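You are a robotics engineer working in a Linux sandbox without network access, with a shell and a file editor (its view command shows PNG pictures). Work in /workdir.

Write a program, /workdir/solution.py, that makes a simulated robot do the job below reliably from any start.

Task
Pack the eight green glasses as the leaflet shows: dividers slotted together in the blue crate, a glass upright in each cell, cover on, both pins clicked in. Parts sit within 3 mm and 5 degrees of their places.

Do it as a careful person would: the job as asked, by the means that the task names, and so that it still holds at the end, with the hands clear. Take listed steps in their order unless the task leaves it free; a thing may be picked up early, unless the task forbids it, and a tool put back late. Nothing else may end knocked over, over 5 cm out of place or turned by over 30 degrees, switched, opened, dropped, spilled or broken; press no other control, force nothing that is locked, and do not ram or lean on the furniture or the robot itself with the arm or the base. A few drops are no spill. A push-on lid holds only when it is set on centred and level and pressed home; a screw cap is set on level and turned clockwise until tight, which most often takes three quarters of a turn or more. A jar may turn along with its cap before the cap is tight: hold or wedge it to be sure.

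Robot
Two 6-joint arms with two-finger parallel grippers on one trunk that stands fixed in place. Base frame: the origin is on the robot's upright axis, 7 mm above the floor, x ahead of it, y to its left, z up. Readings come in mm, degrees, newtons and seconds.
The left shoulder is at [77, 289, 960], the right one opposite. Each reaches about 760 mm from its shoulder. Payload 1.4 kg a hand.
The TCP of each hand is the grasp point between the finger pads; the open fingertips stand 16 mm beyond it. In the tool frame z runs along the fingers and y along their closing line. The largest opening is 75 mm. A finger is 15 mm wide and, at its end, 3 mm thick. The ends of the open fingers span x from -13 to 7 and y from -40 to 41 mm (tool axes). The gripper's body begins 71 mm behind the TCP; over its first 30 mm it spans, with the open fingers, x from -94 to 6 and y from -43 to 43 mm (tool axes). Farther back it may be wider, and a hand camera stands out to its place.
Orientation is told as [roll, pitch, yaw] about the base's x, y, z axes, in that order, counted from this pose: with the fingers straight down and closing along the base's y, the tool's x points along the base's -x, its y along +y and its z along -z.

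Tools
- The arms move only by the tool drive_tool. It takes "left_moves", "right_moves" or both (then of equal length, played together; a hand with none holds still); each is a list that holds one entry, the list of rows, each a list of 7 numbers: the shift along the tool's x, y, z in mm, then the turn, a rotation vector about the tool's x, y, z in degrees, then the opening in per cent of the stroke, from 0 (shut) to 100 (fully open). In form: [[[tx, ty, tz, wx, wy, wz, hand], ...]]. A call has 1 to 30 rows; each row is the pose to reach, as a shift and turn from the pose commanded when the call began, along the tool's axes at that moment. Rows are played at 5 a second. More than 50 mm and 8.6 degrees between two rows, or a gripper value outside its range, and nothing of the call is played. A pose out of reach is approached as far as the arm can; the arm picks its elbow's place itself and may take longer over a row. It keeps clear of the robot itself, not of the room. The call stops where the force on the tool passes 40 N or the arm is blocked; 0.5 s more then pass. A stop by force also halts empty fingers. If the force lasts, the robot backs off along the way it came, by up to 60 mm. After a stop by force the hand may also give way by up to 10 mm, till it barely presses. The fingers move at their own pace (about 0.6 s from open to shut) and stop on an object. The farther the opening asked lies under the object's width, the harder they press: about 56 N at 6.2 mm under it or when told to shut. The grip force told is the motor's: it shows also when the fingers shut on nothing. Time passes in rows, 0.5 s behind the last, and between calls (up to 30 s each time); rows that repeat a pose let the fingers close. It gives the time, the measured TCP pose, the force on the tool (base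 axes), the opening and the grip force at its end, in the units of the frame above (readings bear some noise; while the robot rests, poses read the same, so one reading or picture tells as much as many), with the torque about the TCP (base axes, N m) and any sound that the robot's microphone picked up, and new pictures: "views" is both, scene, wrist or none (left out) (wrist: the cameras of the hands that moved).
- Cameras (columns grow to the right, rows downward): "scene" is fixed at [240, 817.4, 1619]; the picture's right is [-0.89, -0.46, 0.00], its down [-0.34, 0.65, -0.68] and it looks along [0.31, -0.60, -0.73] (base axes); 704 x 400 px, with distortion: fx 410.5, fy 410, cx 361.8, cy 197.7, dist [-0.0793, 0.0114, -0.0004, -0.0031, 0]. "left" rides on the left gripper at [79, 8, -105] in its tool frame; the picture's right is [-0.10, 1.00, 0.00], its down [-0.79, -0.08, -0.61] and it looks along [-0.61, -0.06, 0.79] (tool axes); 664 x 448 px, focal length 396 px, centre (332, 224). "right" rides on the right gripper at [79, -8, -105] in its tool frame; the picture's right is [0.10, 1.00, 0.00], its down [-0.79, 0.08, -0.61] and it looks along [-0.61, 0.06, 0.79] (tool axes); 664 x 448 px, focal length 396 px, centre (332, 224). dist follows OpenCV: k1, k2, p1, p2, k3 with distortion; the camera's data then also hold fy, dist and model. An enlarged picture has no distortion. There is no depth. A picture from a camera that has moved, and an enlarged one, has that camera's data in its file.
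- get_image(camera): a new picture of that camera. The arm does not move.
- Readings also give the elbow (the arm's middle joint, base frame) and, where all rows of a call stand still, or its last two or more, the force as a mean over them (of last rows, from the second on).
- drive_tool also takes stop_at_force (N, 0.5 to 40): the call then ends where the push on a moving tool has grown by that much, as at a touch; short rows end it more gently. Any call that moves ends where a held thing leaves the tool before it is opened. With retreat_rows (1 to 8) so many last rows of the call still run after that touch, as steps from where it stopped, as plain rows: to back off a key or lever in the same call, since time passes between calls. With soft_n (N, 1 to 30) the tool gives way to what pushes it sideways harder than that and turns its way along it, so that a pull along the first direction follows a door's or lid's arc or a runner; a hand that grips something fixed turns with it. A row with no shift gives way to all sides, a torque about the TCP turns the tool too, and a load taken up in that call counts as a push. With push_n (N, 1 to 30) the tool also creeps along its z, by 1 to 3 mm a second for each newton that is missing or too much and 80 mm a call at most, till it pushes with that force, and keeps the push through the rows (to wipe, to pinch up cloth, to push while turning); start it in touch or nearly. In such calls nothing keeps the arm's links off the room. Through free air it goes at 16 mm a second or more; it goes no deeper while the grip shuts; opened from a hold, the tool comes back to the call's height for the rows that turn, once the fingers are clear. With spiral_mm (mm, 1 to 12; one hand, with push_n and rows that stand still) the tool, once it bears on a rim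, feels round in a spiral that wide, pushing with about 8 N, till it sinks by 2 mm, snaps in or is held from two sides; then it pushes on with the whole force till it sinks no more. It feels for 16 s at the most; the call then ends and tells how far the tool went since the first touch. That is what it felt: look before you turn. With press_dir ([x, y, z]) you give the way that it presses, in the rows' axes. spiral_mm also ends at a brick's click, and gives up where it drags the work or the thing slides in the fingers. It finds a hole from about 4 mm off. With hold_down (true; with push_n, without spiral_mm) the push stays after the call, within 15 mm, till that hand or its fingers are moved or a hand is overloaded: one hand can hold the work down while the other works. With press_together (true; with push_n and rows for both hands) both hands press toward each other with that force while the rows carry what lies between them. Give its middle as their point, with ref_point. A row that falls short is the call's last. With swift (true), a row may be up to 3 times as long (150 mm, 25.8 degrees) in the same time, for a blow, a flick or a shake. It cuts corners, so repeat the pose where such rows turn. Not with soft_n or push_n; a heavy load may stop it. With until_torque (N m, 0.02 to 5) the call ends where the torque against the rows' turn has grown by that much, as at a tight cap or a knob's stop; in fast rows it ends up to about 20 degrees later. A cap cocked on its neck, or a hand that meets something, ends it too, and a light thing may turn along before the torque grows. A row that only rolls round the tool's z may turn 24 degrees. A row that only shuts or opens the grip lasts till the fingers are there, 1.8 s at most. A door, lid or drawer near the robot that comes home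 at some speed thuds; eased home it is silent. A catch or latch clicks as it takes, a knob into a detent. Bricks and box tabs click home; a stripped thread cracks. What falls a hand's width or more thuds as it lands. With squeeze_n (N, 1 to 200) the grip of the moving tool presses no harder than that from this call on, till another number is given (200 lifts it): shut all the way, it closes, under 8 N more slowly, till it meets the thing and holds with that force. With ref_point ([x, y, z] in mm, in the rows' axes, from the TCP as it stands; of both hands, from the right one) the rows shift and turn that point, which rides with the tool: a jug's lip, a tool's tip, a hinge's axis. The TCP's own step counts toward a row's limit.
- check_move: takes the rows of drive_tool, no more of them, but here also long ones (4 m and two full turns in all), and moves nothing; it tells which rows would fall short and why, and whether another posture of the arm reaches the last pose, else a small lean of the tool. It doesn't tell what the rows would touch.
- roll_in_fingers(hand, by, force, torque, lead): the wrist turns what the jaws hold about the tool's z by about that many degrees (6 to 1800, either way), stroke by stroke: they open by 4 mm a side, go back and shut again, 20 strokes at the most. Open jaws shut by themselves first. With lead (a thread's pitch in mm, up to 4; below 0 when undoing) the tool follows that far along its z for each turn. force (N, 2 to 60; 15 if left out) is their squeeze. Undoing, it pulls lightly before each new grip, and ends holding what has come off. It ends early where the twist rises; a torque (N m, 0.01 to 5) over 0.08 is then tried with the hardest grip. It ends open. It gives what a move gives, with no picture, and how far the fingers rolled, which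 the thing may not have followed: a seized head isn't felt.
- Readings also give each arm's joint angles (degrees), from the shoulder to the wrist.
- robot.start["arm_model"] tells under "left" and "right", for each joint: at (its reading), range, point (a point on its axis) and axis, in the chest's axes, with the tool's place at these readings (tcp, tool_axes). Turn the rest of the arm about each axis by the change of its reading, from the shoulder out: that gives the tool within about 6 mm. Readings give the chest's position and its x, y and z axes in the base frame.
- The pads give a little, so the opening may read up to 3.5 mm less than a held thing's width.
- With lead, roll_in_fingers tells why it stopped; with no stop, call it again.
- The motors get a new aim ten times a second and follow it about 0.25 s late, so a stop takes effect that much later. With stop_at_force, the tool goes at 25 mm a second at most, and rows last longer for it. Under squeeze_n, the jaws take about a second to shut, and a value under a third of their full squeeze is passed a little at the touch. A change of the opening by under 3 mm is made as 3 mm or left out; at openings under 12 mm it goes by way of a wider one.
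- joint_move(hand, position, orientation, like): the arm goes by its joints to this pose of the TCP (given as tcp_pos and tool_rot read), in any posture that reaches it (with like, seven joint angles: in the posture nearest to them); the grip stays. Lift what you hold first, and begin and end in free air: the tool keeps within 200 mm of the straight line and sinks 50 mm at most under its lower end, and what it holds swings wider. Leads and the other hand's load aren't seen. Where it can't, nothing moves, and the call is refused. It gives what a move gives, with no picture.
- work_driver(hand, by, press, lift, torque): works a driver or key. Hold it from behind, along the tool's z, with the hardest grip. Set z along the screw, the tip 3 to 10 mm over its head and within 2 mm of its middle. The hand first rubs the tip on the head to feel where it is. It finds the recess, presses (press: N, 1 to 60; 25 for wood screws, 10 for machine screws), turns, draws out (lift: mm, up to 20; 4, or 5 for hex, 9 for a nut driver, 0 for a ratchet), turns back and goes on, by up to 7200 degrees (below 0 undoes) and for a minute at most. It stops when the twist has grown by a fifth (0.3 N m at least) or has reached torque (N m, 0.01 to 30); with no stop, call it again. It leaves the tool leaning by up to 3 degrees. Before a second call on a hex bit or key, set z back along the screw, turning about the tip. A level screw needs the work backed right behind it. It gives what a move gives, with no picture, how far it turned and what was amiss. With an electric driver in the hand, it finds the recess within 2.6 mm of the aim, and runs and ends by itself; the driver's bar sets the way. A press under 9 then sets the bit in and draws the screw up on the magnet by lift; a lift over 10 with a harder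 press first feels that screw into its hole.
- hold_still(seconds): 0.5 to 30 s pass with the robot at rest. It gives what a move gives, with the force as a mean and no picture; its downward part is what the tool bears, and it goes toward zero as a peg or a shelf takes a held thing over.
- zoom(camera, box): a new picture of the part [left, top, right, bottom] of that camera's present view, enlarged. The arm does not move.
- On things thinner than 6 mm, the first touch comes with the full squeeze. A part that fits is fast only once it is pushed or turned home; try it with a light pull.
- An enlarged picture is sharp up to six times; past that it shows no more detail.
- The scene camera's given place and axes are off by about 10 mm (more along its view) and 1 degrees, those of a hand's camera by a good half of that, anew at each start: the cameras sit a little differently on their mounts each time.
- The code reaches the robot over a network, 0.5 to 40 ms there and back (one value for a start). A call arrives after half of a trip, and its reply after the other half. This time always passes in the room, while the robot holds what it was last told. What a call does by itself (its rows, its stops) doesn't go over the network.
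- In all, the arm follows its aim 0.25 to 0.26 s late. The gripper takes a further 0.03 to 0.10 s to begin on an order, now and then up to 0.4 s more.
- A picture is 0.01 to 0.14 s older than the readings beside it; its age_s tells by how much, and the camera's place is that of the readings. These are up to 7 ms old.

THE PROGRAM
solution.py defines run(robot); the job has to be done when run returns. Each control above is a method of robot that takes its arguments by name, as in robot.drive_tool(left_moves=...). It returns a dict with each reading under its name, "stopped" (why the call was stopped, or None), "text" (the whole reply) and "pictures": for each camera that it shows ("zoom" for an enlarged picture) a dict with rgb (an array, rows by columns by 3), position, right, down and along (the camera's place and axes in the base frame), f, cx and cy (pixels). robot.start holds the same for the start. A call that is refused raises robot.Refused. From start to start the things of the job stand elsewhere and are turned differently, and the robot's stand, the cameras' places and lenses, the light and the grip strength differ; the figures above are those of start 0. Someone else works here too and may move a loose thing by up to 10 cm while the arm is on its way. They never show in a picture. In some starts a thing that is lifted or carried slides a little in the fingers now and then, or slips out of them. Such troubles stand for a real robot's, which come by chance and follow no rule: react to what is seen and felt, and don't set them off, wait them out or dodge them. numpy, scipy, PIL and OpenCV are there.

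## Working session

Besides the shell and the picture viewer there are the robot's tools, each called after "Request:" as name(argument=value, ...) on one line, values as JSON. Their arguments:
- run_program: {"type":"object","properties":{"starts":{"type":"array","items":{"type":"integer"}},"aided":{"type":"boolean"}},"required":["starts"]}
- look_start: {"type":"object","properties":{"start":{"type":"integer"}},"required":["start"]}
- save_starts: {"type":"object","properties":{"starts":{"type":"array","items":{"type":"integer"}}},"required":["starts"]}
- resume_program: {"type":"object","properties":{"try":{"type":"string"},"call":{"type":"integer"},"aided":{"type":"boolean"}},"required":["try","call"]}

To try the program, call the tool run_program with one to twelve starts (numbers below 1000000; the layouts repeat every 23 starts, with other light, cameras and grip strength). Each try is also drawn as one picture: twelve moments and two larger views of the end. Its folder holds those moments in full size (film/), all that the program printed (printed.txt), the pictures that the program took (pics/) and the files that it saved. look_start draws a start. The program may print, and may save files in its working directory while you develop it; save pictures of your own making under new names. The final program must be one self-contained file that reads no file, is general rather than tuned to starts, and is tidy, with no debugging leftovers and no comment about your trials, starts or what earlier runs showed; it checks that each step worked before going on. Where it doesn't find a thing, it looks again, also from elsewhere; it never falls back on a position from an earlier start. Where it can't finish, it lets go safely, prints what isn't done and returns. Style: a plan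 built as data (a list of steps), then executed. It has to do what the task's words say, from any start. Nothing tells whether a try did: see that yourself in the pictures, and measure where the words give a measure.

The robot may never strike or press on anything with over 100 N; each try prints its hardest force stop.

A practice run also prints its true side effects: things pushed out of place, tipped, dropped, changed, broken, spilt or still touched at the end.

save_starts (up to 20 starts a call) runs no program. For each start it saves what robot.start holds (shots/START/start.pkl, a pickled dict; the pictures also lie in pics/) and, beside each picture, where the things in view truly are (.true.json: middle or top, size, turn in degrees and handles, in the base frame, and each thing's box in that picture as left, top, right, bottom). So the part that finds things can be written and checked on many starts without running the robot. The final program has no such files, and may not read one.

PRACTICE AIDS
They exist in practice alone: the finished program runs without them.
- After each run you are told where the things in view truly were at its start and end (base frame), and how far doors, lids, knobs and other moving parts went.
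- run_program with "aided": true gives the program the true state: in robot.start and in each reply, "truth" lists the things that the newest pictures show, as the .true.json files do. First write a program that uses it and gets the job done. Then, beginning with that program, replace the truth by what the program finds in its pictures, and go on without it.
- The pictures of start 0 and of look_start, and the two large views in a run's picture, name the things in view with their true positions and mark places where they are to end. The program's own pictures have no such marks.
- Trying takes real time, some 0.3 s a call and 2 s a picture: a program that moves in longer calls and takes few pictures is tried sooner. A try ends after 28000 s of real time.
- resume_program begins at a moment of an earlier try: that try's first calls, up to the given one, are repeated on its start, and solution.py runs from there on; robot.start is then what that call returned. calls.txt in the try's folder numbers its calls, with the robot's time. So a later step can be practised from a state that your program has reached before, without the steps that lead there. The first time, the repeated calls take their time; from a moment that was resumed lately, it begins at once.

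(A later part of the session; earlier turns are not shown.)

View /workdir/view/a.png

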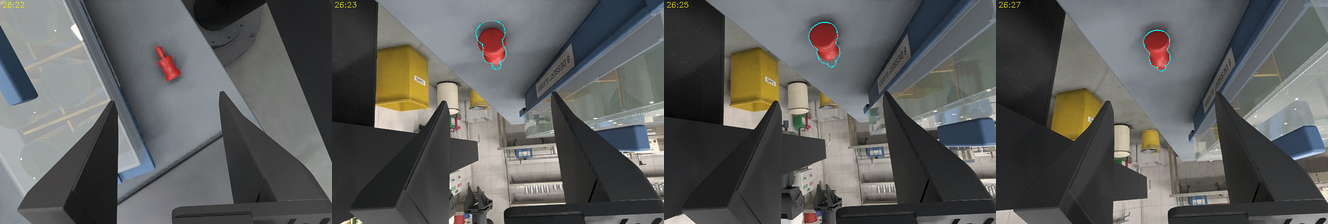

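```bash
cd /workdir && ls && wc -l src/*.py && cat build.sh && cat exp/dev.py
```

```text
__pycache__
build.sh
exp
pics
runs
shots
solution.py
src
start0
tools
view
    14 src/_head.py
   131 src/a_kin.py
   296 src/b_shapes.py
   160 src/b_things.py
   174 src/c_vision.py
   243 src/d_arm.py
   228 src/e_find.py
   249 src/f_bench.py
   181 src/g_choose.py
   243 src/h_scene.py
   333 src/i_hands.py
    42 src/j_run.py
  2294 total
#!/bin/bash
# build.sh [extra files]: concatenates the sources into solution.py
cd /workdir; (for f in $(LC_ALL=C ls src/*.py); do cat $f; echo; done; cat /dev/null "$@") > solution.py; python -m py_compile solution.py && wc -l solution.py


# ======== development harness (not part of the final program)
import pickle, time, sys, traceback
np.set_printoptions(precision=1,suppress=True,linewidth=220)
DEV=dict(pics=[],calls=[],truth=None,t=0.,n=0,marks=[])
def say(*a): print('[%d %.0fs p%d]'%(DEV['n'],DEV['t'],len(DEV['pics'])-1),*a,flush=True)
DROP=dict(rows=None)
def maybe_drop(robot,name,kw):
    if DROP['rows'] is None or name!='drive_tool' or not JOB.busy.held: return
    a=JOB.busy; key=a.hand+'_moves'; rows=[list(r) for r in kw[key][0]]; k=DROP['rows']
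    if k>=len(rows): DROP['rows']-=len(rows); return
    DROP['rows']=None; rows=(rows+rows[-1:]*3)[:k+3]
    for r in rows[k:]: r[6]=min(100,(a.width+9)/.75)
    robot.drive_tool(**{key:[rows]}); DEV['n']+=1; r=robot.drive_tool(**{key:[[[0]*7]*3]}); say('NOTE practice drop'); return {**r,'stopped':'the held thing left the tool'}
class Rec:
    def __init__(s,robot): s.r=robot; s.start=robot.start; s.Refused=robot.Refused; DEV['truth']=robot.start.get('truth')
    def __getattr__(s,name):
        def f(**kw):
            DEV['n']+=1
            try: r=maybe_drop(s.r,name,kw) or getattr(s.r,name)(**kw)
            except s.Refused as e: say('REFUSED',name,e); raise
            DEV['t']=r.get('time_s',DEV['t'])
            if r.get('pictures'): DEV['truth']=r.get('truth')
            DEV['calls'].append((name,kw,{k:v for k,v in r.items() if k not in('pictures','truth')}))
            extra=[l for l in r.get('text','').split('\n') if l and not l.startswith(('time_s','left_','right_','chest')) and 'joints allow' not in l and (r.get('stopped') or 'stops so far' not in l)]
            if name in('drive_tool','joint_move','hold_still') and (extra or r.get('stopped')): say('TEXT',name,r.get('stopped'),' | '.join(extra)[:300])
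            return r
        return f
_picture=Arm.picture
def _pic(self,box=None):
    p=_picture(self,box); p.k=len(DEV['pics'])
    DEV['pics'].append(dict(cam=self.hand if box is None else 'zoom',hand=self.hand,eye=p.eye.copy(),gains=p.gains,f=p.focal,c=p.centre,clear=cv2.imencode('.png',p.clear)[1],truth=DEV['truth'],
        tool=self.tool,hold=self.hold.copy(),held=self.held and self.held.kind.name,width=self.width,n=DEV['n'],t=DEV['t']))
    return p
Arm.picture=_pic
_cal=Arm.calibrate
def _calib(self,S):
    C,m=_cal(self,S)
    if len(S)>=10 or m.max()>9: say('cal',self.hand,C[:3,3],'%.1f'%heading(C),m,self.errors if len(S)>=10 else '')
    return C,m
Arm.calibrate=_calib
def true_things(name): return [t for t in DEV['truth'] or [] if name in t['name']]
NAMES={LONG:'long div',SHORT:'short div',COVER:'cover',GLASS:'dessert',PIN:'pin',CRATE:'blue glass',HOLDER:'holder'}
def true_in_crate(kind,near):
    c=true_things('blue glass'); T=true_things(NAMES[kind])
    if not c or not T: return None
    C=facing(pose((*c[0]['centre'][:2],c[0]['foot_top_z'][0]),turn((0,0,c[0]['yaw']))),JOB.bench.crate.frame)
    return min((np.r_[apply(inverse(C),(*t['centre'][:2],t['foot_top_z'][0]))-near,t['tilt']] for t in T),key=lambda d:np.linalg.norm(d[:3]))
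_refit=refit
def refit(picture,shape,guess,*a):
    f=_refit(picture,shape,guess,*a); who=sys._getframe(1).f_code.co_name
    if who.startswith(('<','find')): return f
    say('  fit',who,'%.2f'%f.share,f.count,difference(guess,f.frame))
    e=shape(apply(inverse(f.frame),picture.eye[:3,3])); DEV.setdefault('fits',[]).append((getattr(picture,'k',None),who,Edges(*(np.float32(c) if c.ndim>1 else c for c in e))._asdict(),f.frame,guess)); return f
def traced(cls,name,before=None,after=None):
    old=getattr(cls,name)
    def new(self,*a,**k):
        if before: say(name.upper(),*before(self,*a,**k))
        r=old(self,*a,**k)
        w=after and after(self,r,*a,**k)
        if w: say(name,'->',*w)
        return r
    setattr(cls,name,new)
def snapshot():
    B=JOB.bench; K=lambda t:B.things.index(t) if t in B.things else None
    DEV.setdefault('states',{})[DEV['n']]=pickle.dumps(dict(things=[(t.kind.name,{k:v for k,v in vars(t).items() if k not in('kind','shape')}) for t in B.things],bench={k:([tuple(b) for b in v] if k=='clutter' else v) for k,v in vars(B).items() if k not in('things','bare','fallen')},
        arms={h:({k:v for k,v in vars(a).items() if k not in('robot','held')},K(a.held)) for h,a in JOB.arms.items()},busy=JOB.busy and JOB.busy.hand)); DEV['bare']=np.float32(B.bare); return 'call %d cpu %.0f'%(DEV['n'],time.process_time())
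def restore(J,D,n):
    S=pickle.loads(D['states'][n]); B=J.bench; vars(B).update(S['bench']); B.clutter=[Block(*b) for b in B.clutter]; B.bare=D['bare']; B.things=[]
    for name,v in S['things']: t=Thing([k for k in NAMES if k.name==name][0],v['frame']); vars(t).update(v); B.things.append(t)
    for h,(v,k) in S['arms'].items(): vars(J.arms[h]).update(v); J.arms[h].held=None if k is None else B.things[k]
    J.busy=S['busy'] and J.arms[S['busy']]
_init=Packer.__init__
def _newinit(self,robot):
    global JOB
    JOB=self
    if 'RESUME' in globals():
        def apart(r):
            T=[d for d in pickle.load(open('/workdir/runs/%s/dev.pkl'%r[0],'rb'))['pics'] if d['n']<=r[1]][-1]['truth']
            return np.mean([min(np.linalg.norm(np.subtract(a['centre'],b['centre'])) for b in T) for a in robot.start['truth']])
        run_,n=min(RESUME,key=apart); print('resumed',run_,n); robot.start={**pickle.load(open('/workdir/shots/0/start.pkl','rb'))}; _init(self,robot); restore(self,pickle.load(open('/workdir/runs/%s/dev.pkl'%run_,'rb')),n); DEV['n']=n; del PLAN[:2]
    else: _init(self,robot)
Packer.__init__=_newinit
traced(Packer,'carry',lambda s,k:(k.name,len(s.bench.vacant(k)),snapshot()))
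traced(Chooser,'route',lambda s,t,g:(snapshot(),))
traced(Chooser,'crate_move',lambda s:(snapshot(),[(k.name[:5],len(s.bench.of(k))) for k in FINDERS]),lambda s,r:(r and (int(r[0].arm),difference(s.bench.crate.frame,facing(r[1],s.bench.crate.frame))),))
traced(Packer,'take',lambda s,a,t,m:(a.hand,t.kind.name,t.middle,'tilt %.0f lean %.0f cost %.1f grip'%(tilt(t.frame),180-tilt(t.frame@t.kind.holds[m.twin,m.grip]),m.cost),m.grip),lambda s,r,a,t,m:('width',a.width,'lag',a.lag))
traced(Packer,'insert',None,lambda s,r,a,seat,m:('TRUE',[true_in_crate(k,seat[:3,3]) for k,ss in SEATS.items() if any(np.allclose(x[:3,3],seat[:3,3]) for x in ss)]))
traced(Packer,'offer',None,lambda s,r,a,seat,o:(r,o,'%.1f'%s.height(a,seat)))
traced(Packer,'click_in',lambda s,p:(snapshot(),),lambda s,r,p:(s.busy.hand,'lean %.0f'%(180-tilt(s.busy.tool)),p.clicked,true_in_crate(PIN,p.seat[:3,3])))
traced(Arm,'press',None,lambda s,r,f,o=None:(f,s.tool[:3,3],DEV['calls'][-1][2].get(s.hand+'_ft_force')) if f>4 else None)
traced(Scout,'locate_crate',lambda s,a:(a.hand,),lambda s,r,a:(s.bench.crate.frame[:3,3],heading(s.bench.crate.frame)))
def held_error(s,r,a,p):
    F=inverse(s.bench.crate.frame)@a.tool@a.hold; c=true_things('blue glass'); T=true_things(NAMES[a.held.kind]); m=apply(F,a.held.kind.middle)
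    if not c or not T: return ('width',a.width)
    C=facing(pose((*c[0]['centre'][:2],c[0]['foot_top_z'][0]),turn((0,0,c[0]['yaw']))),s.bench.crate.frame)
    t=min(T,key=lambda t:np.linalg.norm(apply(inverse(C),t['centre'])-m))
    return 'width',a.width,'true-est',apply(inverse(C),t['centre'])-m,'yaw %.1f tilt %s/%.1f'%(wrap(t['yaw']-c[0]['yaw']-heading(F),90),t['tilt'],tilt(F))
traced(Packer,'see_held',None,held_error)
traced(Packer,'regrip',lambda s,a,m:())
traced(Packer,'set_down',lambda s,a,f:(f[:3,3],))
_run=globals().get('run')
def run(robot):
    old=sys.stdout; sys.stdout=open('out.txt','w'); t=time.process_time()
    try: (globals().get('experiment') or _run)(Rec(robot))
    except Exception: traceback.print_exc(file=sys.stdout); print(traceback.format_exc().split("\n")[-2],file=old)
    finally:
        say('cpu %.0f'%(time.process_time()-t)); pickle.dump(DEV,open('dev.pkl','wb')); sys.stdout.close(); sys.stdout=old
```

```bash
cd /workdir && cat src/h_scene.py src/j_run.py
```

```text
# ---------------------------------------------------------------- getting to know the scene

CRATE_POINTS = np.array([(x, y, LEDGE) for x in np.linspace(-1, 1, 7) * CRATE_LENGTH for y in (-CRATE_WIDTH, CRATE_WIDTH)])
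SIDES = np.array([(0, 0, 0), (-0.35, 0, 0), (0.2, 0.3, 0), (0.2, -0.3, 0)])
SURVEY = [(340, 0), (560, 0), (560, 220), (340, 220), (320, 440), (540, 440)]
REST = {'left': forward('left', [75, 5, 100, 75, 0, 0]), 'right': forward('right', [-75, 5, 100, 75, 0, 0])}


class Scout:
    """Keeps the bench up to date with the hands' cameras."""

    def __init__(self, robot):
        self.robot = robot
        self.arms = {hand: Arm(robot, hand) for hand in HANDS}
        self.bench = Bench()
        self.busy = None

    def use(self, hand):
        """The arm that works next; the other one goes to rest."""
        arm = self.arms[hand]
        if self.busy not in (None, arm):
            self.rest(self.busy)
        self.busy = arm
        return arm

    def rest(self, arm):
        self.bench.travel(arm, arm.tool_at(backward(arm.hand, REST[arm.hand])[0]))
        self.busy = None

    def wake(self):
        for arm in self.arms.values():
            arm.relax()
            self.rest(arm)

    def search_crate(self, arm, near=None):
        spots = [(450, 0), (450, 220), (450, -220), (350, 0), (560, 0), (400, 400), (400, -400)]
        for x, y in ([] if near is None else [near[:2, 3]]) + spots:
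            picture = self.bench.look(arm, apply(shift(x, y, self.bench.table) @ spin(z=90), CRATE_POINTS), (430,))
            found = find_crate(picture, self.bench.table, self.bench.crate_shape(), 6)
            if found:
                return picture, found
        raise Trouble('the crate is not to be seen')

    def calibrate(self, arm, near=None):
        """Looks at the crate from many sides to learn where this hand and its camera truly are."""
        picture, found = self.search_crate(arm, near)
        fingers, sightings, visited, refused = False, [], [], 0
        for _ in range(30):
            if found:
                seen = inverse(picture.eye) @ found.frame
                fingers = fingers or arm.find_fingers()
                crate = levelled(found.frame)
            if found and fingers:
                sightings.append(arm.sighting(seen, found.spread))
                crate, misses = arm.calibrate(sightings)
                if len(sightings) > 5 and misses.max() > 9:
                    del sightings[misses.argmax()]
                    refused += 1
                    if refused % 3 == 0:  # the crate has been moved meanwhile
                        sightings, crate = [], levelled(found.frame)
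                elif len(sightings) == 10:
                    return crate
            visited.append(arm.joints)
            tools, joints, share, _ = self.bench.views(arm, apply(crate, CRATE_POINTS), (250, 310, 380),
                                                       leans=(0, 15, 30, 42))
            novelty = np.min([np.linalg.norm((joints - old) * [2, 1, 0.7, 1, 1, 0.4], axis=1) for old in visited], 0)
            merit = novelty + 150 * np.minimum(share, 0.85) - 0.25 * abs(joints - arm.joints).max(1)
            self.bench.travel(arm, tools[merit.argmax()])
            picture = arm.picture()
            found = fit([picture], EMPTY_CRATE, crate, (8, 8, 8, 2, 2, 2), (8, 5, 3.5, 2.5, 2.5))
            if found.share < 0.8:
                found = find_crate(picture, crate[2, 3], EMPTY_CRATE, 4)
        raise Trouble(f'the {arm.hand} arm could not be calibrated')

    def get_ready(self):
        """Calibrates both arms and gives them one room, in which they see the crate at the same place."""
        self.wake()
        crates = {}
        for hand in HANDS:
            crates[hand] = self.calibrate(self.use(hand), crates.get('left'))
        for hand in HANDS * 2:
            now = facing(levelled(self.search_crate(self.use(hand), crates[hand])[1].frame), crates[hand])
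            if np.hypot(*(apply(now, CRATE_POINTS) - apply(crates[hand], CRATE_POINTS)).T[:2]).max() < 6:
                break
            crates[hand] = now
        place = (crates['left'][:3, 3] + crates['right'][:3, 3]) / 2
        crate = pose(place, crates['left'][:3, :3]) @ spin(z=wrap(heading(crates['right']) - heading(crates['left']), 180) / 2)
        for hand, arm in self.arms.items():
            arm.room = facing(crate, crates[hand]) @ inverse(crates[hand])
        self.bench.table, self.bench.things = place[2], [Thing(CRATE, crate)]
        self.bench.unseen(place[0] + 40)
        return True

    def sweep(self, hand, height, spots):
        """Pictures of this hand's side of the bench; a spot is how far ahead, and how far beside the crate."""
        arm = self.use(hand)
        arm.grip(0)
        for ahead, beside in spots:
            middle = (ahead, self.bench.crate.frame[1, 3] + beside * np.sign(ARM_FOOT[hand][1]), self.bench.table)
            points = lattice(*box(0.3 * height, 0.3 * height, 0, 0), 50) + middle
            if len(self.bench.views(arm, points, (height,), pixel=(0, -55))[0]):
                yield self.bench.look(arm, points, (height,), pixel=(0, -55))

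    def survey(self):
        bench = self.bench
        albums = [list(self.sweep(hand, 440, SURVEY)) for hand in HANDS]
        for kind in FINDERS:
            bench.things += find(kind, albums[0] + albums[1], bench.table, bench.things)[:kind.count]
        for kind in (LONG, SHORT, COVER, GLASS):
            self.search(kind)
        bench.map_table(albums)
        return True

    def search(self, kind):
        """Looks where a thing fell, then all over the bench from nearer and nearer, till none of its kind is missing."""
        def looks():
            if kind in bench.fallen:
                points = lattice(*box(90, 90, 0, 0), 45) + [*bench.fallen[kind][:2], bench.table + 30]
                arm = self.use('left' if bench.fallen[kind][1] > 0 else 'right')
                arm.opening = STROKE
                yield from (bench.look(arm, points, (330, 380), UP + side) for side in SIDES)
            for height, hand in itertools.product((380, 290), HANDS[::-1] if kind.round else HANDS):
                yield from self.sweep(hand, height, [(ahead, beside + height - 380) for beside in range(0, 700, 170)
                                                     for ahead in (260, 440, 620)[::1 if beside % 340 else -1]])

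        bench = self.bench
        for picture in looks() if bench.missing(kind) else ():
            self.review(picture, kind)
            if not bench.missing(kind):
                break

    def review(self, picture, kind, focus=None):
        """Updates the loose things of a kind from a picture, which may have been aimed at one of them."""
        bench, unseen, new = self.bench, self.bench.loose(kind), []
        for found in find(kind, [picture], bench.table, [thing for thing in bench.things if thing not in unseen]):
            same = [thing for thing in unseen if thing.is_at(found)]
            if not same:
                new.append(found)
                continue
            unseen.remove(same[0])
            if same[0] is focus or picture.sees(found.hull).mean() > 0.9:
                same[0].frame = found.frame
        for found in new:
            moved = [thing for thing in unseen if thing is not focus and np.linalg.norm(thing.middle - found.middle) < 130]
            if moved and not bench.missing(kind) and picture.sees(found.hull).mean() > 0.7:
                gone = max(moved, key=lambda thing: picture.sees(thing.hull).mean())
                unseen.remove(gone)
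                bench.things.remove(gone)
            if bench.missing(kind):
                bench.things.append(found)
        if kind in bench.fallen and bench.missing(kind):
            rest = picture.without([thing.hull for thing in bench.things if FINDERS.get(thing.kind) is FINDERS[kind]])
            bench.things += find(kind, [rest], bench.table, bench.things, find_fallen)[:1]

    def inspect(self, arm, thing):
        """Looks closely at a loose thing and at what lies around it; tells whether it is still there."""
        bench, kind, arm.opening = self.bench, thing.kind, STROKE
        distance = 190 + 0.4 * np.ptp(kind.hull[:, 0])
        for side in np.roll(SIDES, -thing.looks, 0)[:3]:
            picture = bench.look(arm, thing.hull, (distance, distance + 50), thing.best_side(ARM_FOOT[arm.hand]) + side)
            thing.looks += 1
            if any(map(thing.is_at, find(kind, [picture], bench.table))) or self.see_thing(picture, thing, 6, 0.7):
                break
        else:
            bench.lose(thing, thing.frame)
        for other in FINDERS:
            if any(gaps(blocks_of(other, near.frame), as_balls(thing.hull)[None])[0] < 110
                   for near in bench.loose(other)) or (other, kind) == (HOLDER, PIN):
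                self.review(picture, other, thing)
        return thing in bench.things

    def see_thing(self, picture, thing, slack, least=0.55):
        """Updates a thing's pose from a picture; tells whether it is within `slack` mm of where it was."""
        kind = thing.kind
        if kind is CRATE or thing.seat is not None:
            return self.see_crate(self.busy, picture, slack, least)
        centre = pose(kind.middle)
        turns = [1.2, 1.2, 0.01] if kind.round else [0.2, 0.1, 0.4]
        aside = ring([(0, 1.4 * slack), (0, 2.4 * slack)]) @ picture.eye[:3, :3].T @ thing.frame[:3, :3]
        jumps = [pose(spot) for spot in aside] + [shift(x) for x in (-9, -5, 5, 9) if slack > 4]
        found = refit(picture, kind.centred(thing.frame), thing.frame @ centre, slack,
                      np.array([1, 1, 1, *turns]) * slack / 2, jumps, 0.08 if slack > 4 else 0.2)
        if found.share < least or found.count < 30 * least:
            return False
        thing.frame = found.frame @ inverse(centre)
        return True

    def see_crate(self, arm, picture, slack, least=0.55):
        """Updates the crate's pose from a picture; tells whether it is within `slack` mm of where it was."""
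        hulls = [apply(arm.tool @ arm.hold, arm.held.kind.opaque)] if arm.held else []
        jumps = [pose(spot) for spot in ring([(0, min(2 * slack, 9))]) if slack > 1]
        found = refit(picture.without(hulls), self.bench.crate_shape(), self.bench.crate.frame, slack,
                      np.array([1, 1, 1, 0.2, 0.2, 0.3]) * slack / 2, jumps)
        if found.share < least or found.count < 45 * least:
            return False
        self.bench.set_crate(found.frame)
        return True

    def locate_crate(self, arm):
        """Finds the crate anew, wherever it may be; gives the picture that shows it."""
        crate = self.bench.crate
        picture = self.bench.look(arm, apply(crate.frame, CRATE_POINTS), (290, 350))
        if not self.see_crate(arm, picture, 10, 0.7):
            picture, found = self.search_crate(arm, crate.frame)
            self.bench.set_crate(found.frame)
        return picture

    def seat_seen(self, picture, thing):
        """Where the picture shows a packed thing, in the crate's frame, or None."""
        kind, crate = thing.kind, self.bench.crate.frame
        found = refit(picture, kind.seated, thing.frame, 5, kind.play, kind.perches)
        if found.share < 0.5 or found.count < (22 if kind is GLASS else 10):
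            return None
        if kind is COVER:
            crate = shift(z=self.bench.table - crate[2, 3]) @ levelled(crate)
            crate = refit(picture, CRATE_FLANGES, crate, 4, (2, 2, 1, 0.4, 0.4, 0.7)).frame
        return inverse(crate) @ found.frame

    def confirm(self, arm, thing, picture=None):
        """Gives the frame in which a packed thing is seen. If it sits amiss, that is noted; if it is not seen, it is lost."""
        def looks():
            yield from [picture] if picture else []
            for side in SIDES:
                arm.opening = STROKE
                look = self.bench.look(arm, thing.hull, (250, 300), thing.best_side(ARM_FOOT[arm.hand]) + side)
                yield look if self.see_crate(arm, look, 7) else self.locate_crate(arm)

        seen, amiss = None, False
        for look in looks():
            seen = self.seat_seen(look, thing)
            if seen is not None:
                miss = np.linalg.norm(difference(thing.seat, seen).reshape(2, 3), axis=1).max()
                amiss = thing.kind is not PIN and miss > thing.leeway
                if look is not picture or not amiss:
                    break
        if seen is None:
            self.bench.lose(thing, thing.frame)
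            raise Trouble(f'the {thing.kind.name} does not show in its seat')
        if amiss:
            thing.seat, thing.frame = seen, self.bench.crate.frame @ seen
        thing.leeway += 0.2
        return self.bench.crate.frame @ seen


# ---------------------------------------------------------------- the plan
# Each step is repeated until it tells that it is done.

PLAN = [
    ('calibrate the arms', Packer.get_ready),
    ('find the parts', Packer.survey),
    ('slot the long divider into the crate', Packer.fill, LONG),
    ('slot the short dividers onto it', Packer.fill, SHORT),
    ('stand a glass in each cell', Packer.fill, GLASS),
    ('put the cover on', Packer.fill, COVER),
    ('click both pins in', Packer.fill, PIN),
    ('take the hands away', Packer.clear_hands),
]


def perform(packer, action, *arguments):
    """Tells whether the step got done."""
    mishaps = 0
    for _ in range(36):
        try:
            if mishaps:
                packer.recover()
            if action(packer, *arguments):
                return True
            mishaps = 0
        except (Trouble, packer.robot.Refused) as trouble:
            print(trouble)
            mishaps += 1
            if mishaps == 6:
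                break
    return False


def run(robot):
    packer = Packer(robot)
    for number, (_, *step) in enumerate(PLAN):
        if not perform(packer, *step):
            perform(packer, Packer.clear_hands)
            print('Not done:', '; '.join(name for name, *_ in PLAN[number:]))
            return
```

```bash
cd /workdir && cat src/i_hands.py
```

```text
# ---------------------------------------------------------------- handling

# Where a thing is offered to its seat, one after the other: along the fingers' plane, across it, and turned.
OFFERS = [(0, 0, 0), (0, 0, 0), (-2.5, 0, 0), (2.5, 0, 0), (0, 2, 0), (0, -2, 0),
          (0, 0, 0), (0, 0, 0), (-2.5, 0, 0), (2.5, 0, 0), (-5, 0, 0), (5, 0, 0),
          (0, 0, 0), (0, 0, 0.8), (0, 0, -0.8), (-2, -2, 0), (2, 2, 0), (-8, 0, 0),
          (0, 0, 0), (2, -2, 0), (-2, 2, 0), (0, -4.5, 0), (0, 4.5, 0), (8, 0, 0)]
PUSHES = (4, 8, 12, 15, 18, 21, 24, 27, 30, 33, 35)  # N on a pin
SLIDES = [shift(x, 0, z) @ spin(y=pitch) for x, z, pitch in
          [(4, 0, 0), (-4, 0, 0), (8, 0, 0), (-8, 0, 0), (0, 4, 0), (0, 8, 0), (0, -4, 0), (0, 0, 5), (0, 0, -5),
           (0, 0, 10), (0, 0, -10), (0, 4, 5), (0, 4, -5)]]


def raised(tool, height):
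    return shift(z=height) @ tool


def backed_off(tool, distance):
    """The pose from which open fingers go straight down over what they are to grip."""
    return pose(distance * unit(UP - tool[2, 1] * tool[:3, 1])) @ tool


def clicked(arm):
    return 'snap' in arm.heard or 'click' in arm.heard


class Packer(Scout):
    """Takes things, carries them and puts them into their seats."""

    def __init__(self, robot):
        super().__init__(robot)
        self.chooser = Chooser(self.bench, list(self.arms.values()))

    def see_held(self, arm, picture):
        """Measures how the thing sits in the fingers."""
        kind = arm.held.kind
        if not arm.holding:
            raise Trouble(f'the {kind.name} has slipped out of the hand')
        shape = self.bench.crate_shape() if kind is CRATE else kind.shape
        found = refit(picture, placed(shape, arm.grasp), arm.tool, 2.5, (1.5, 0.6, 1.5, 1.8, 2, 1.8), SLIDES, 0.2)
        if found.share > 0.45 and found.count > 11:
            arm.hold = inverse(arm.tool) @ found.frame @ arm.grasp
            if found.share > 0.85:
                arm.grasp = arm.hold

    def opening(self, tool, thing, width):
        """An opening that leaves the fingers as much room outside as inside."""
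        gap = gaps(self.bench.blocks([thing]), balls_at(tool[None], gripper_balls(width + SPARE)))[0]
        return width + np.clip(SPARE / 2 + gap, 5, 14)

    def take(self, arm, thing, move):
        """Brings the open fingers down over a thing and grips it."""
        kind = thing.kind
        hold, width = kind.holds[move.twin, move.grip], kind.widths[move.grip]
        opening, arm.opening = self.opening(thing.frame @ hold, thing, width), STROKE
        picture = self.bench.peek(arm, backed_off(thing.frame @ hold, 55), thing.hull, kind.aside)
        if not self.see_thing(picture, thing, 6):
            raise Trouble(f'the {kind.name} is not where it was')
        arm.opening = opening
        thing.shun(hold)  # until it has worked
        self.bench.travel(arm, backed_off(thing.frame @ hold, 45))
        arm.settle(backed_off(thing.frame @ hold, 30), (opening - width) / 6)
        arm.slide(thing.frame @ hold, 9)
        if np.linalg.norm(difference(arm.tool, thing.frame @ hold)[:3]) > 9:
            raise Trouble(f'the hand does not get down to the {kind.name}')
        self.close_on(arm, thing, move, 2.5)
        thing.qualms, thing.looks = 0.0, 0

    def close_on(self, arm, thing, move, slack):
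        """Grips the thing that is between the open fingers."""
        def see_grip(picture):
            if not self.see_thing(picture, thing, slack, 0.3):
                raise Trouble(f'the {kind.name} is not between the fingers')
            return thing.frame @ kind.holds[move.twin, move.grip]

        kind = thing.kind
        grip, width = kind.grips[move.grip], kind.widths[move.grip]
        arm.home_in(see_grip, 1.2)
        before = arm.tool
        for squeeze in (6, 200) if kind.round else (200,):
            arm.grip(0, squeeze_n=squeeze)
            if not max(0.45 * width, width - 4.8) < arm.width < 1.04 * width + 0.9:
                raise Trouble(f'the fingers missed the {kind.name}')
        slip = difference(inverse(grip), inverse(before) @ thing.frame @ kind.twins[move.twin])
        arm.grasp = arm.hold = inverse(grip) @ nudge(slip * [1, 0, 1, 0, 1, 0])
        arm.held, thing.frame, thing.seat = thing, before @ arm.hold, None
        for part in self.bench.packed if kind is CRATE else ():
            part.seat = kind.twins[move.twin] @ part.seat
        self.bench.vacate(thing)

    def lift(self, arm):
        arm.slide(raised(arm.tool, arm.held.kind.lift), 16)
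        self.see_held(arm, arm.picture())

    def regrip(self, arm, move):
        """Stands the held divider beside its rack and grips it anew: edge-on, a slide in the fingers hardly shows."""
        thing = arm.held
        grip = thing.kind.grips[move.grip]
        frames = np.array([levelled(thing.frame) @ shift(y=y) for y in (-14, 14)])
        frame = frames[gaps(self.bench.blocks([thing]), balls_at(frames @ grip, gripper_balls(12))).argmax()]
        arm.slide(raised(arm.tool, 35))
        self.bench.travel(arm, raised(frame @ grip, thing.kind.lift + 20))
        arm.settle(raised(frame @ grip, 45), 1.5)
        arm.slide(raised(frame @ grip, 5), 6)
        arm.held, rack, thing.frame = None, thing.frame, frame
        arm.grip(12)
        arm.slide(frame @ grip)
        self.close_on(arm, thing, move._replace(twin=0), 5)
        self.lift(arm)
        thing.frame = rack

    def let_go(self, arm):
        thing = arm.held
        thing.frame, arm.held = arm.tool @ arm.hold, None
        self.bench.set_crate(self.bench.crate.frame)
        arm.press(0)
        arm.grip(self.opening(arm.tool, thing, arm.width + 1.5))
        arm.slide(backed_off(arm.tool, 50), 16)

    def set_down(self, arm, frame):
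        kind = arm.held.kind
        self.bench.travel(arm, raised(frame @ inverse(arm.hold), kind.lift))
        self.see_held(arm, arm.picture())
        arm.settle(raised(frame @ inverse(arm.hold), 20), 1.2, 16)
        arm.slide(raised(frame @ inverse(arm.hold), -6), 5)
        arm.press(2)
        self.let_go(arm)

    def over(self, arm, seat, height, offer=(0, 0, 0)):
        """The tool's pose when what it holds is so high over that seat."""
        frame = self.bench.crate.frame @ shift(z=height) @ seat
        return frame @ shift(*offer[:2]) @ spin(z=offer[2]) @ inverse(arm.hold)

    def height(self, arm, seat):
        """How high the held thing is over its seat."""
        return (inverse(self.bench.crate.frame @ seat) @ arm.tool @ arm.hold)[2, 3]

    def approach(self, arm, seat):
        """Takes the held thing high over its seat, making sure of the crate on the way."""
        kind, crate = arm.held.kind, self.bench.crate
        for _ in range(2):
            picture = self.bench.peek(arm, self.over(arm, seat, kind.lift), apply(crate.frame, CRATE_POINTS))
            self.see_held(arm, picture)
            if self.see_crate(arm, picture, *((0.8, 0.25) if kind is COVER else (7, 0.55))):
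                break
            self.locate_crate(self.use(HANDS[arm.hand == 'left']) if kind is COVER else arm)
            self.use(arm.hand)
        self.bench.travel(arm, self.over(arm, seat, kind.lift))
        arm.settle(self.over(arm, seat, kind.lift - 10), 2.5)

    def align(self, arm, seat, height, offer, within):
        """Sees the held thing and the crate in one picture, and brings the thing to that height over its seat."""
        def see_both(picture):
            self.see_held(arm, picture)
            if arm.held.kind is not COVER and not self.see_crate(arm, picture, 2, 0.4) and height > 1:
                raise Trouble('the crate is not where it was')
            return self.over(arm, seat, height, offer)

        arm.home_in(see_both, within)

    def offer(self, arm, seat, offer):
        """Lowers the held thing gently into the mouth of its seat; tells whether it went in."""
        kind = arm.held.kind
        for height in (kind.entry + 6, kind.entry - 14, 10)[:3 if kind.entry > 20 else 1]:
            arm.slide(self.over(arm, seat, height, offer), 7)
            if self.height(arm, seat) > height + 8:
                return False
            if height > kind.entry:
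                self.align(arm, seat, kind.entry + 4, offer, 1.5 if kind is GLASS else 0.8)
        if kind is GLASS:  # nothing guides it to the middle of its cell
            self.align(arm, seat, 0.8, (0.4, 0, 0), 0.6)
        elif kind is PIN:  # pressed this far, it stands firmly enough for the last push
            arm.slide(self.over(arm, seat, 0, offer), 7)
            for force in PUSHES[:3]:
                arm.press(force, self.over(arm, seat, 0, offer))
        else:
            arm.slide(self.over(arm, seat, -3, offer), 7)
            arm.press(4)
        return self.height(arm, seat) < {PIN: 6, COVER: 3}.get(kind, 7) or clicked(arm)

    def insert(self, arm, seat, move):
        """Offers the held thing to its seat till it goes in, and leaves it there."""
        thing, arm.heard, in_place = arm.held, '', False
        for count, offer in enumerate(OFFERS):
            try:
                if count and count % 6 == 0 and thing.kind in (LONG, SHORT) and not self.bench.strays(thing.kind):
                    self.regrip(arm, move)
                if count % 3 == 0 or not in_place:
                    self.approach(arm, seat)
                if self.offer(arm, seat, offer):
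                    break
                in_place = True
            except Trouble:
                in_place = False
                if not arm.holding:
                    raise
            arm.slide(raised(arm.tool, max(thing.kind.entry + 8 - self.height(arm, seat), 8)))
        else:
            raise Trouble(f'the {thing.kind.name} does not go into its seat')
        self.leave_in(arm, seat)

    def leave_in(self, arm, seat):
        """Lets go of a thing in its seat and checks how it sits."""
        thing = arm.held
        self.let_go(arm)
        thing.seat, thing.clicked = seat, clicked(arm)
        self.bench.set_crate(self.bench.crate.frame)
        self.confirm(arm, thing)

    def ease_cover_down(self):
        """Wiggles a cover that is pinned at one end and has sprung onto the crate's rim at the other."""
        self.search(COVER)
        cover, seat = self.chooser.next_of(COVER)
        move, _ = self.chooser.route(cover, cover.frame)
        arm = self.use(HANDS[move.arm])
        self.take(arm, cover, move)
        seat = facing(seat, inverse(self.bench.crate.frame) @ cover.frame)
        with contextlib.suppress(Trouble):
            for x, y, _ in [*ring([(0, 5)]), (0, 0, 0)]:
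                arm.slide(self.over(arm, seat, -2, (x, y, 0)), 4)
        self.leave_in(arm, seat)

    def click_in(self, pin):
        """Presses with the shut fingertips on the head of a pin that stands in its hole, till it clicks."""
        def see_head(look):
            if not self.see_crate(arm, look, 2, 0.3):
                raise Trouble('the crate is not where it was')
            return raised(pose(askew) @ pin.frame @ touch, 13)

        bench = self.bench
        which, touch = self.chooser.push(pin)
        arm = self.use(HANDS[which])
        arm.opening = STROKE
        picture = bench.peek(arm, raised(pin.frame @ touch, 45), np.r_[pin.hull, apply(bench.crate.frame, CRATE_POINTS)])
        if not self.see_crate(arm, picture, 7):
            picture = self.locate_crate(arm)
        askew = (self.confirm(arm, pin, picture) - pin.frame)[:3] @ [0, 0, PIN_LENGTH, 1] * [1, 1, 0]
        askew -= np.clip(askew, -1.5, 1.5)
        arm.opening, arm.heard = 0, ''
        bench.travel(arm, raised(pose(askew) @ pin.frame @ touch, 30))
        arm.slide(raised(pose(askew) @ pin.frame @ touch, 16))
        arm.home_in(see_head, 0.8)
        arm.slide(pose(askew) @ pin.frame @ touch, 5)
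        with contextlib.suppress(Trouble):  # as the pin snaps home, the hand may be stopped
            for force in PUSHES:
                arm.press(force, pin.frame @ touch)
                if clicked(arm) or force > 8 and np.hypot(*arm.misses(pin.frame @ touch)[0, :2]) > 8:
                    break
            arm.press(4)
        pin.clicked = clicked(arm)
        arm.slide(raised(arm.tool, 40))

    def carry(self, kind):
        """Brings one thing of this kind into a seat, if need be by way of stopovers at which it is gripped anew."""
        bench = self.bench
        thing, seat = self.chooser.next_of(kind)
        for _ in range(4):
            goal = bench.crate.frame @ seat
            if thing.seat is None and not self.inspect(self.use(self.chooser.likely_hand(thing, goal)), thing):
                break
            move, frame = self.chooser.route(thing, goal)
            arm = self.use(HANDS[move.arm])
            if kind is COVER:  # it will veil the crate, so that is measured beforehand
                tool = raised(goal @ kind.holds[move.goal_twin, move.grip], kind.lift)
                if not self.see_crate(arm, bench.peek(arm, tool, apply(bench.crate.frame, CRATE_POINTS)), 7):
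                    self.locate_crate(arm)
                    break
            self.take(arm, thing, move)
            self.lift(arm)
            if frame is goal:
                self.insert(arm, seat @ kind.twins[move.goal_twin], move)
                break
            self.set_down(arm, frame @ kind.twins[move.goal_twin])

    def move_crate(self):
        """Moves the crate, while it is still light, to where it is easier to pack; tells whether that was needed."""
        bench = self.bench
        better = not any(thing.kind is GLASS for thing in bench.packed) and self.chooser.crate_move()
        if better:
            move, frame = better
            arm = self.use(HANDS[move.arm])
            before = bench.crate.frame
            self.locate_crate(arm)
            if np.linalg.norm(difference(before, bench.crate.frame)) < 8:
                self.take(arm, bench.crate, move)
                self.lift(arm)
                self.set_down(arm, frame @ CRATE.twins[move.goal_twin])
                self.locate_crate(arm)
        return bool(better)

    def fill(self, kind):
        """One more step toward having a thing in each seat of its kind; tells whether all are seen to be there."""
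        bench = self.bench
        proud = [pin for pin in bench.packed if pin.kind is PIN and not pin.clicked]
        if kind is PIN and bench.vacant(COVER):
            self.ease_cover_down()
        elif proud:
            self.click_in(proud[0])
            self.confirm(self.busy, *bench.of(COVER))
        elif bench.vacant(kind):
            self.search(kind)
            if not self.move_crate():
                self.carry(kind)
        else:
            picture = self.locate_crate(self.busy)
            for thing in bench.of(kind) if kind.round else ():
                self.confirm(self.busy, thing, picture)
            return not bench.vacant(kind)
        return False

    def recover(self):
        """Frees the working hand after a mishap: what it still holds goes back to where it was taken from."""
        arm = self.busy
        if arm is None:
            return
        if not arm.holding:
            if arm.held:
                self.bench.lose(arm.held, arm.tool @ arm.hold)
                self.robot.hold_still(seconds=4)
            arm.held = None
            arm.grip(min(max(arm.width + 6, 12), STROKE))
        if arm.tool[2, 3] < self.bench.table + 150:
            arm.slide(raised(arm.tool, 45))
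        if arm.held:
            self.set_down(arm, arm.held.frame)

    def clear_hands(self):
        if self.busy and self.busy.held:
            self.recover()
        for arm in self.arms.values():
            self.rest(arm)
        return True
```

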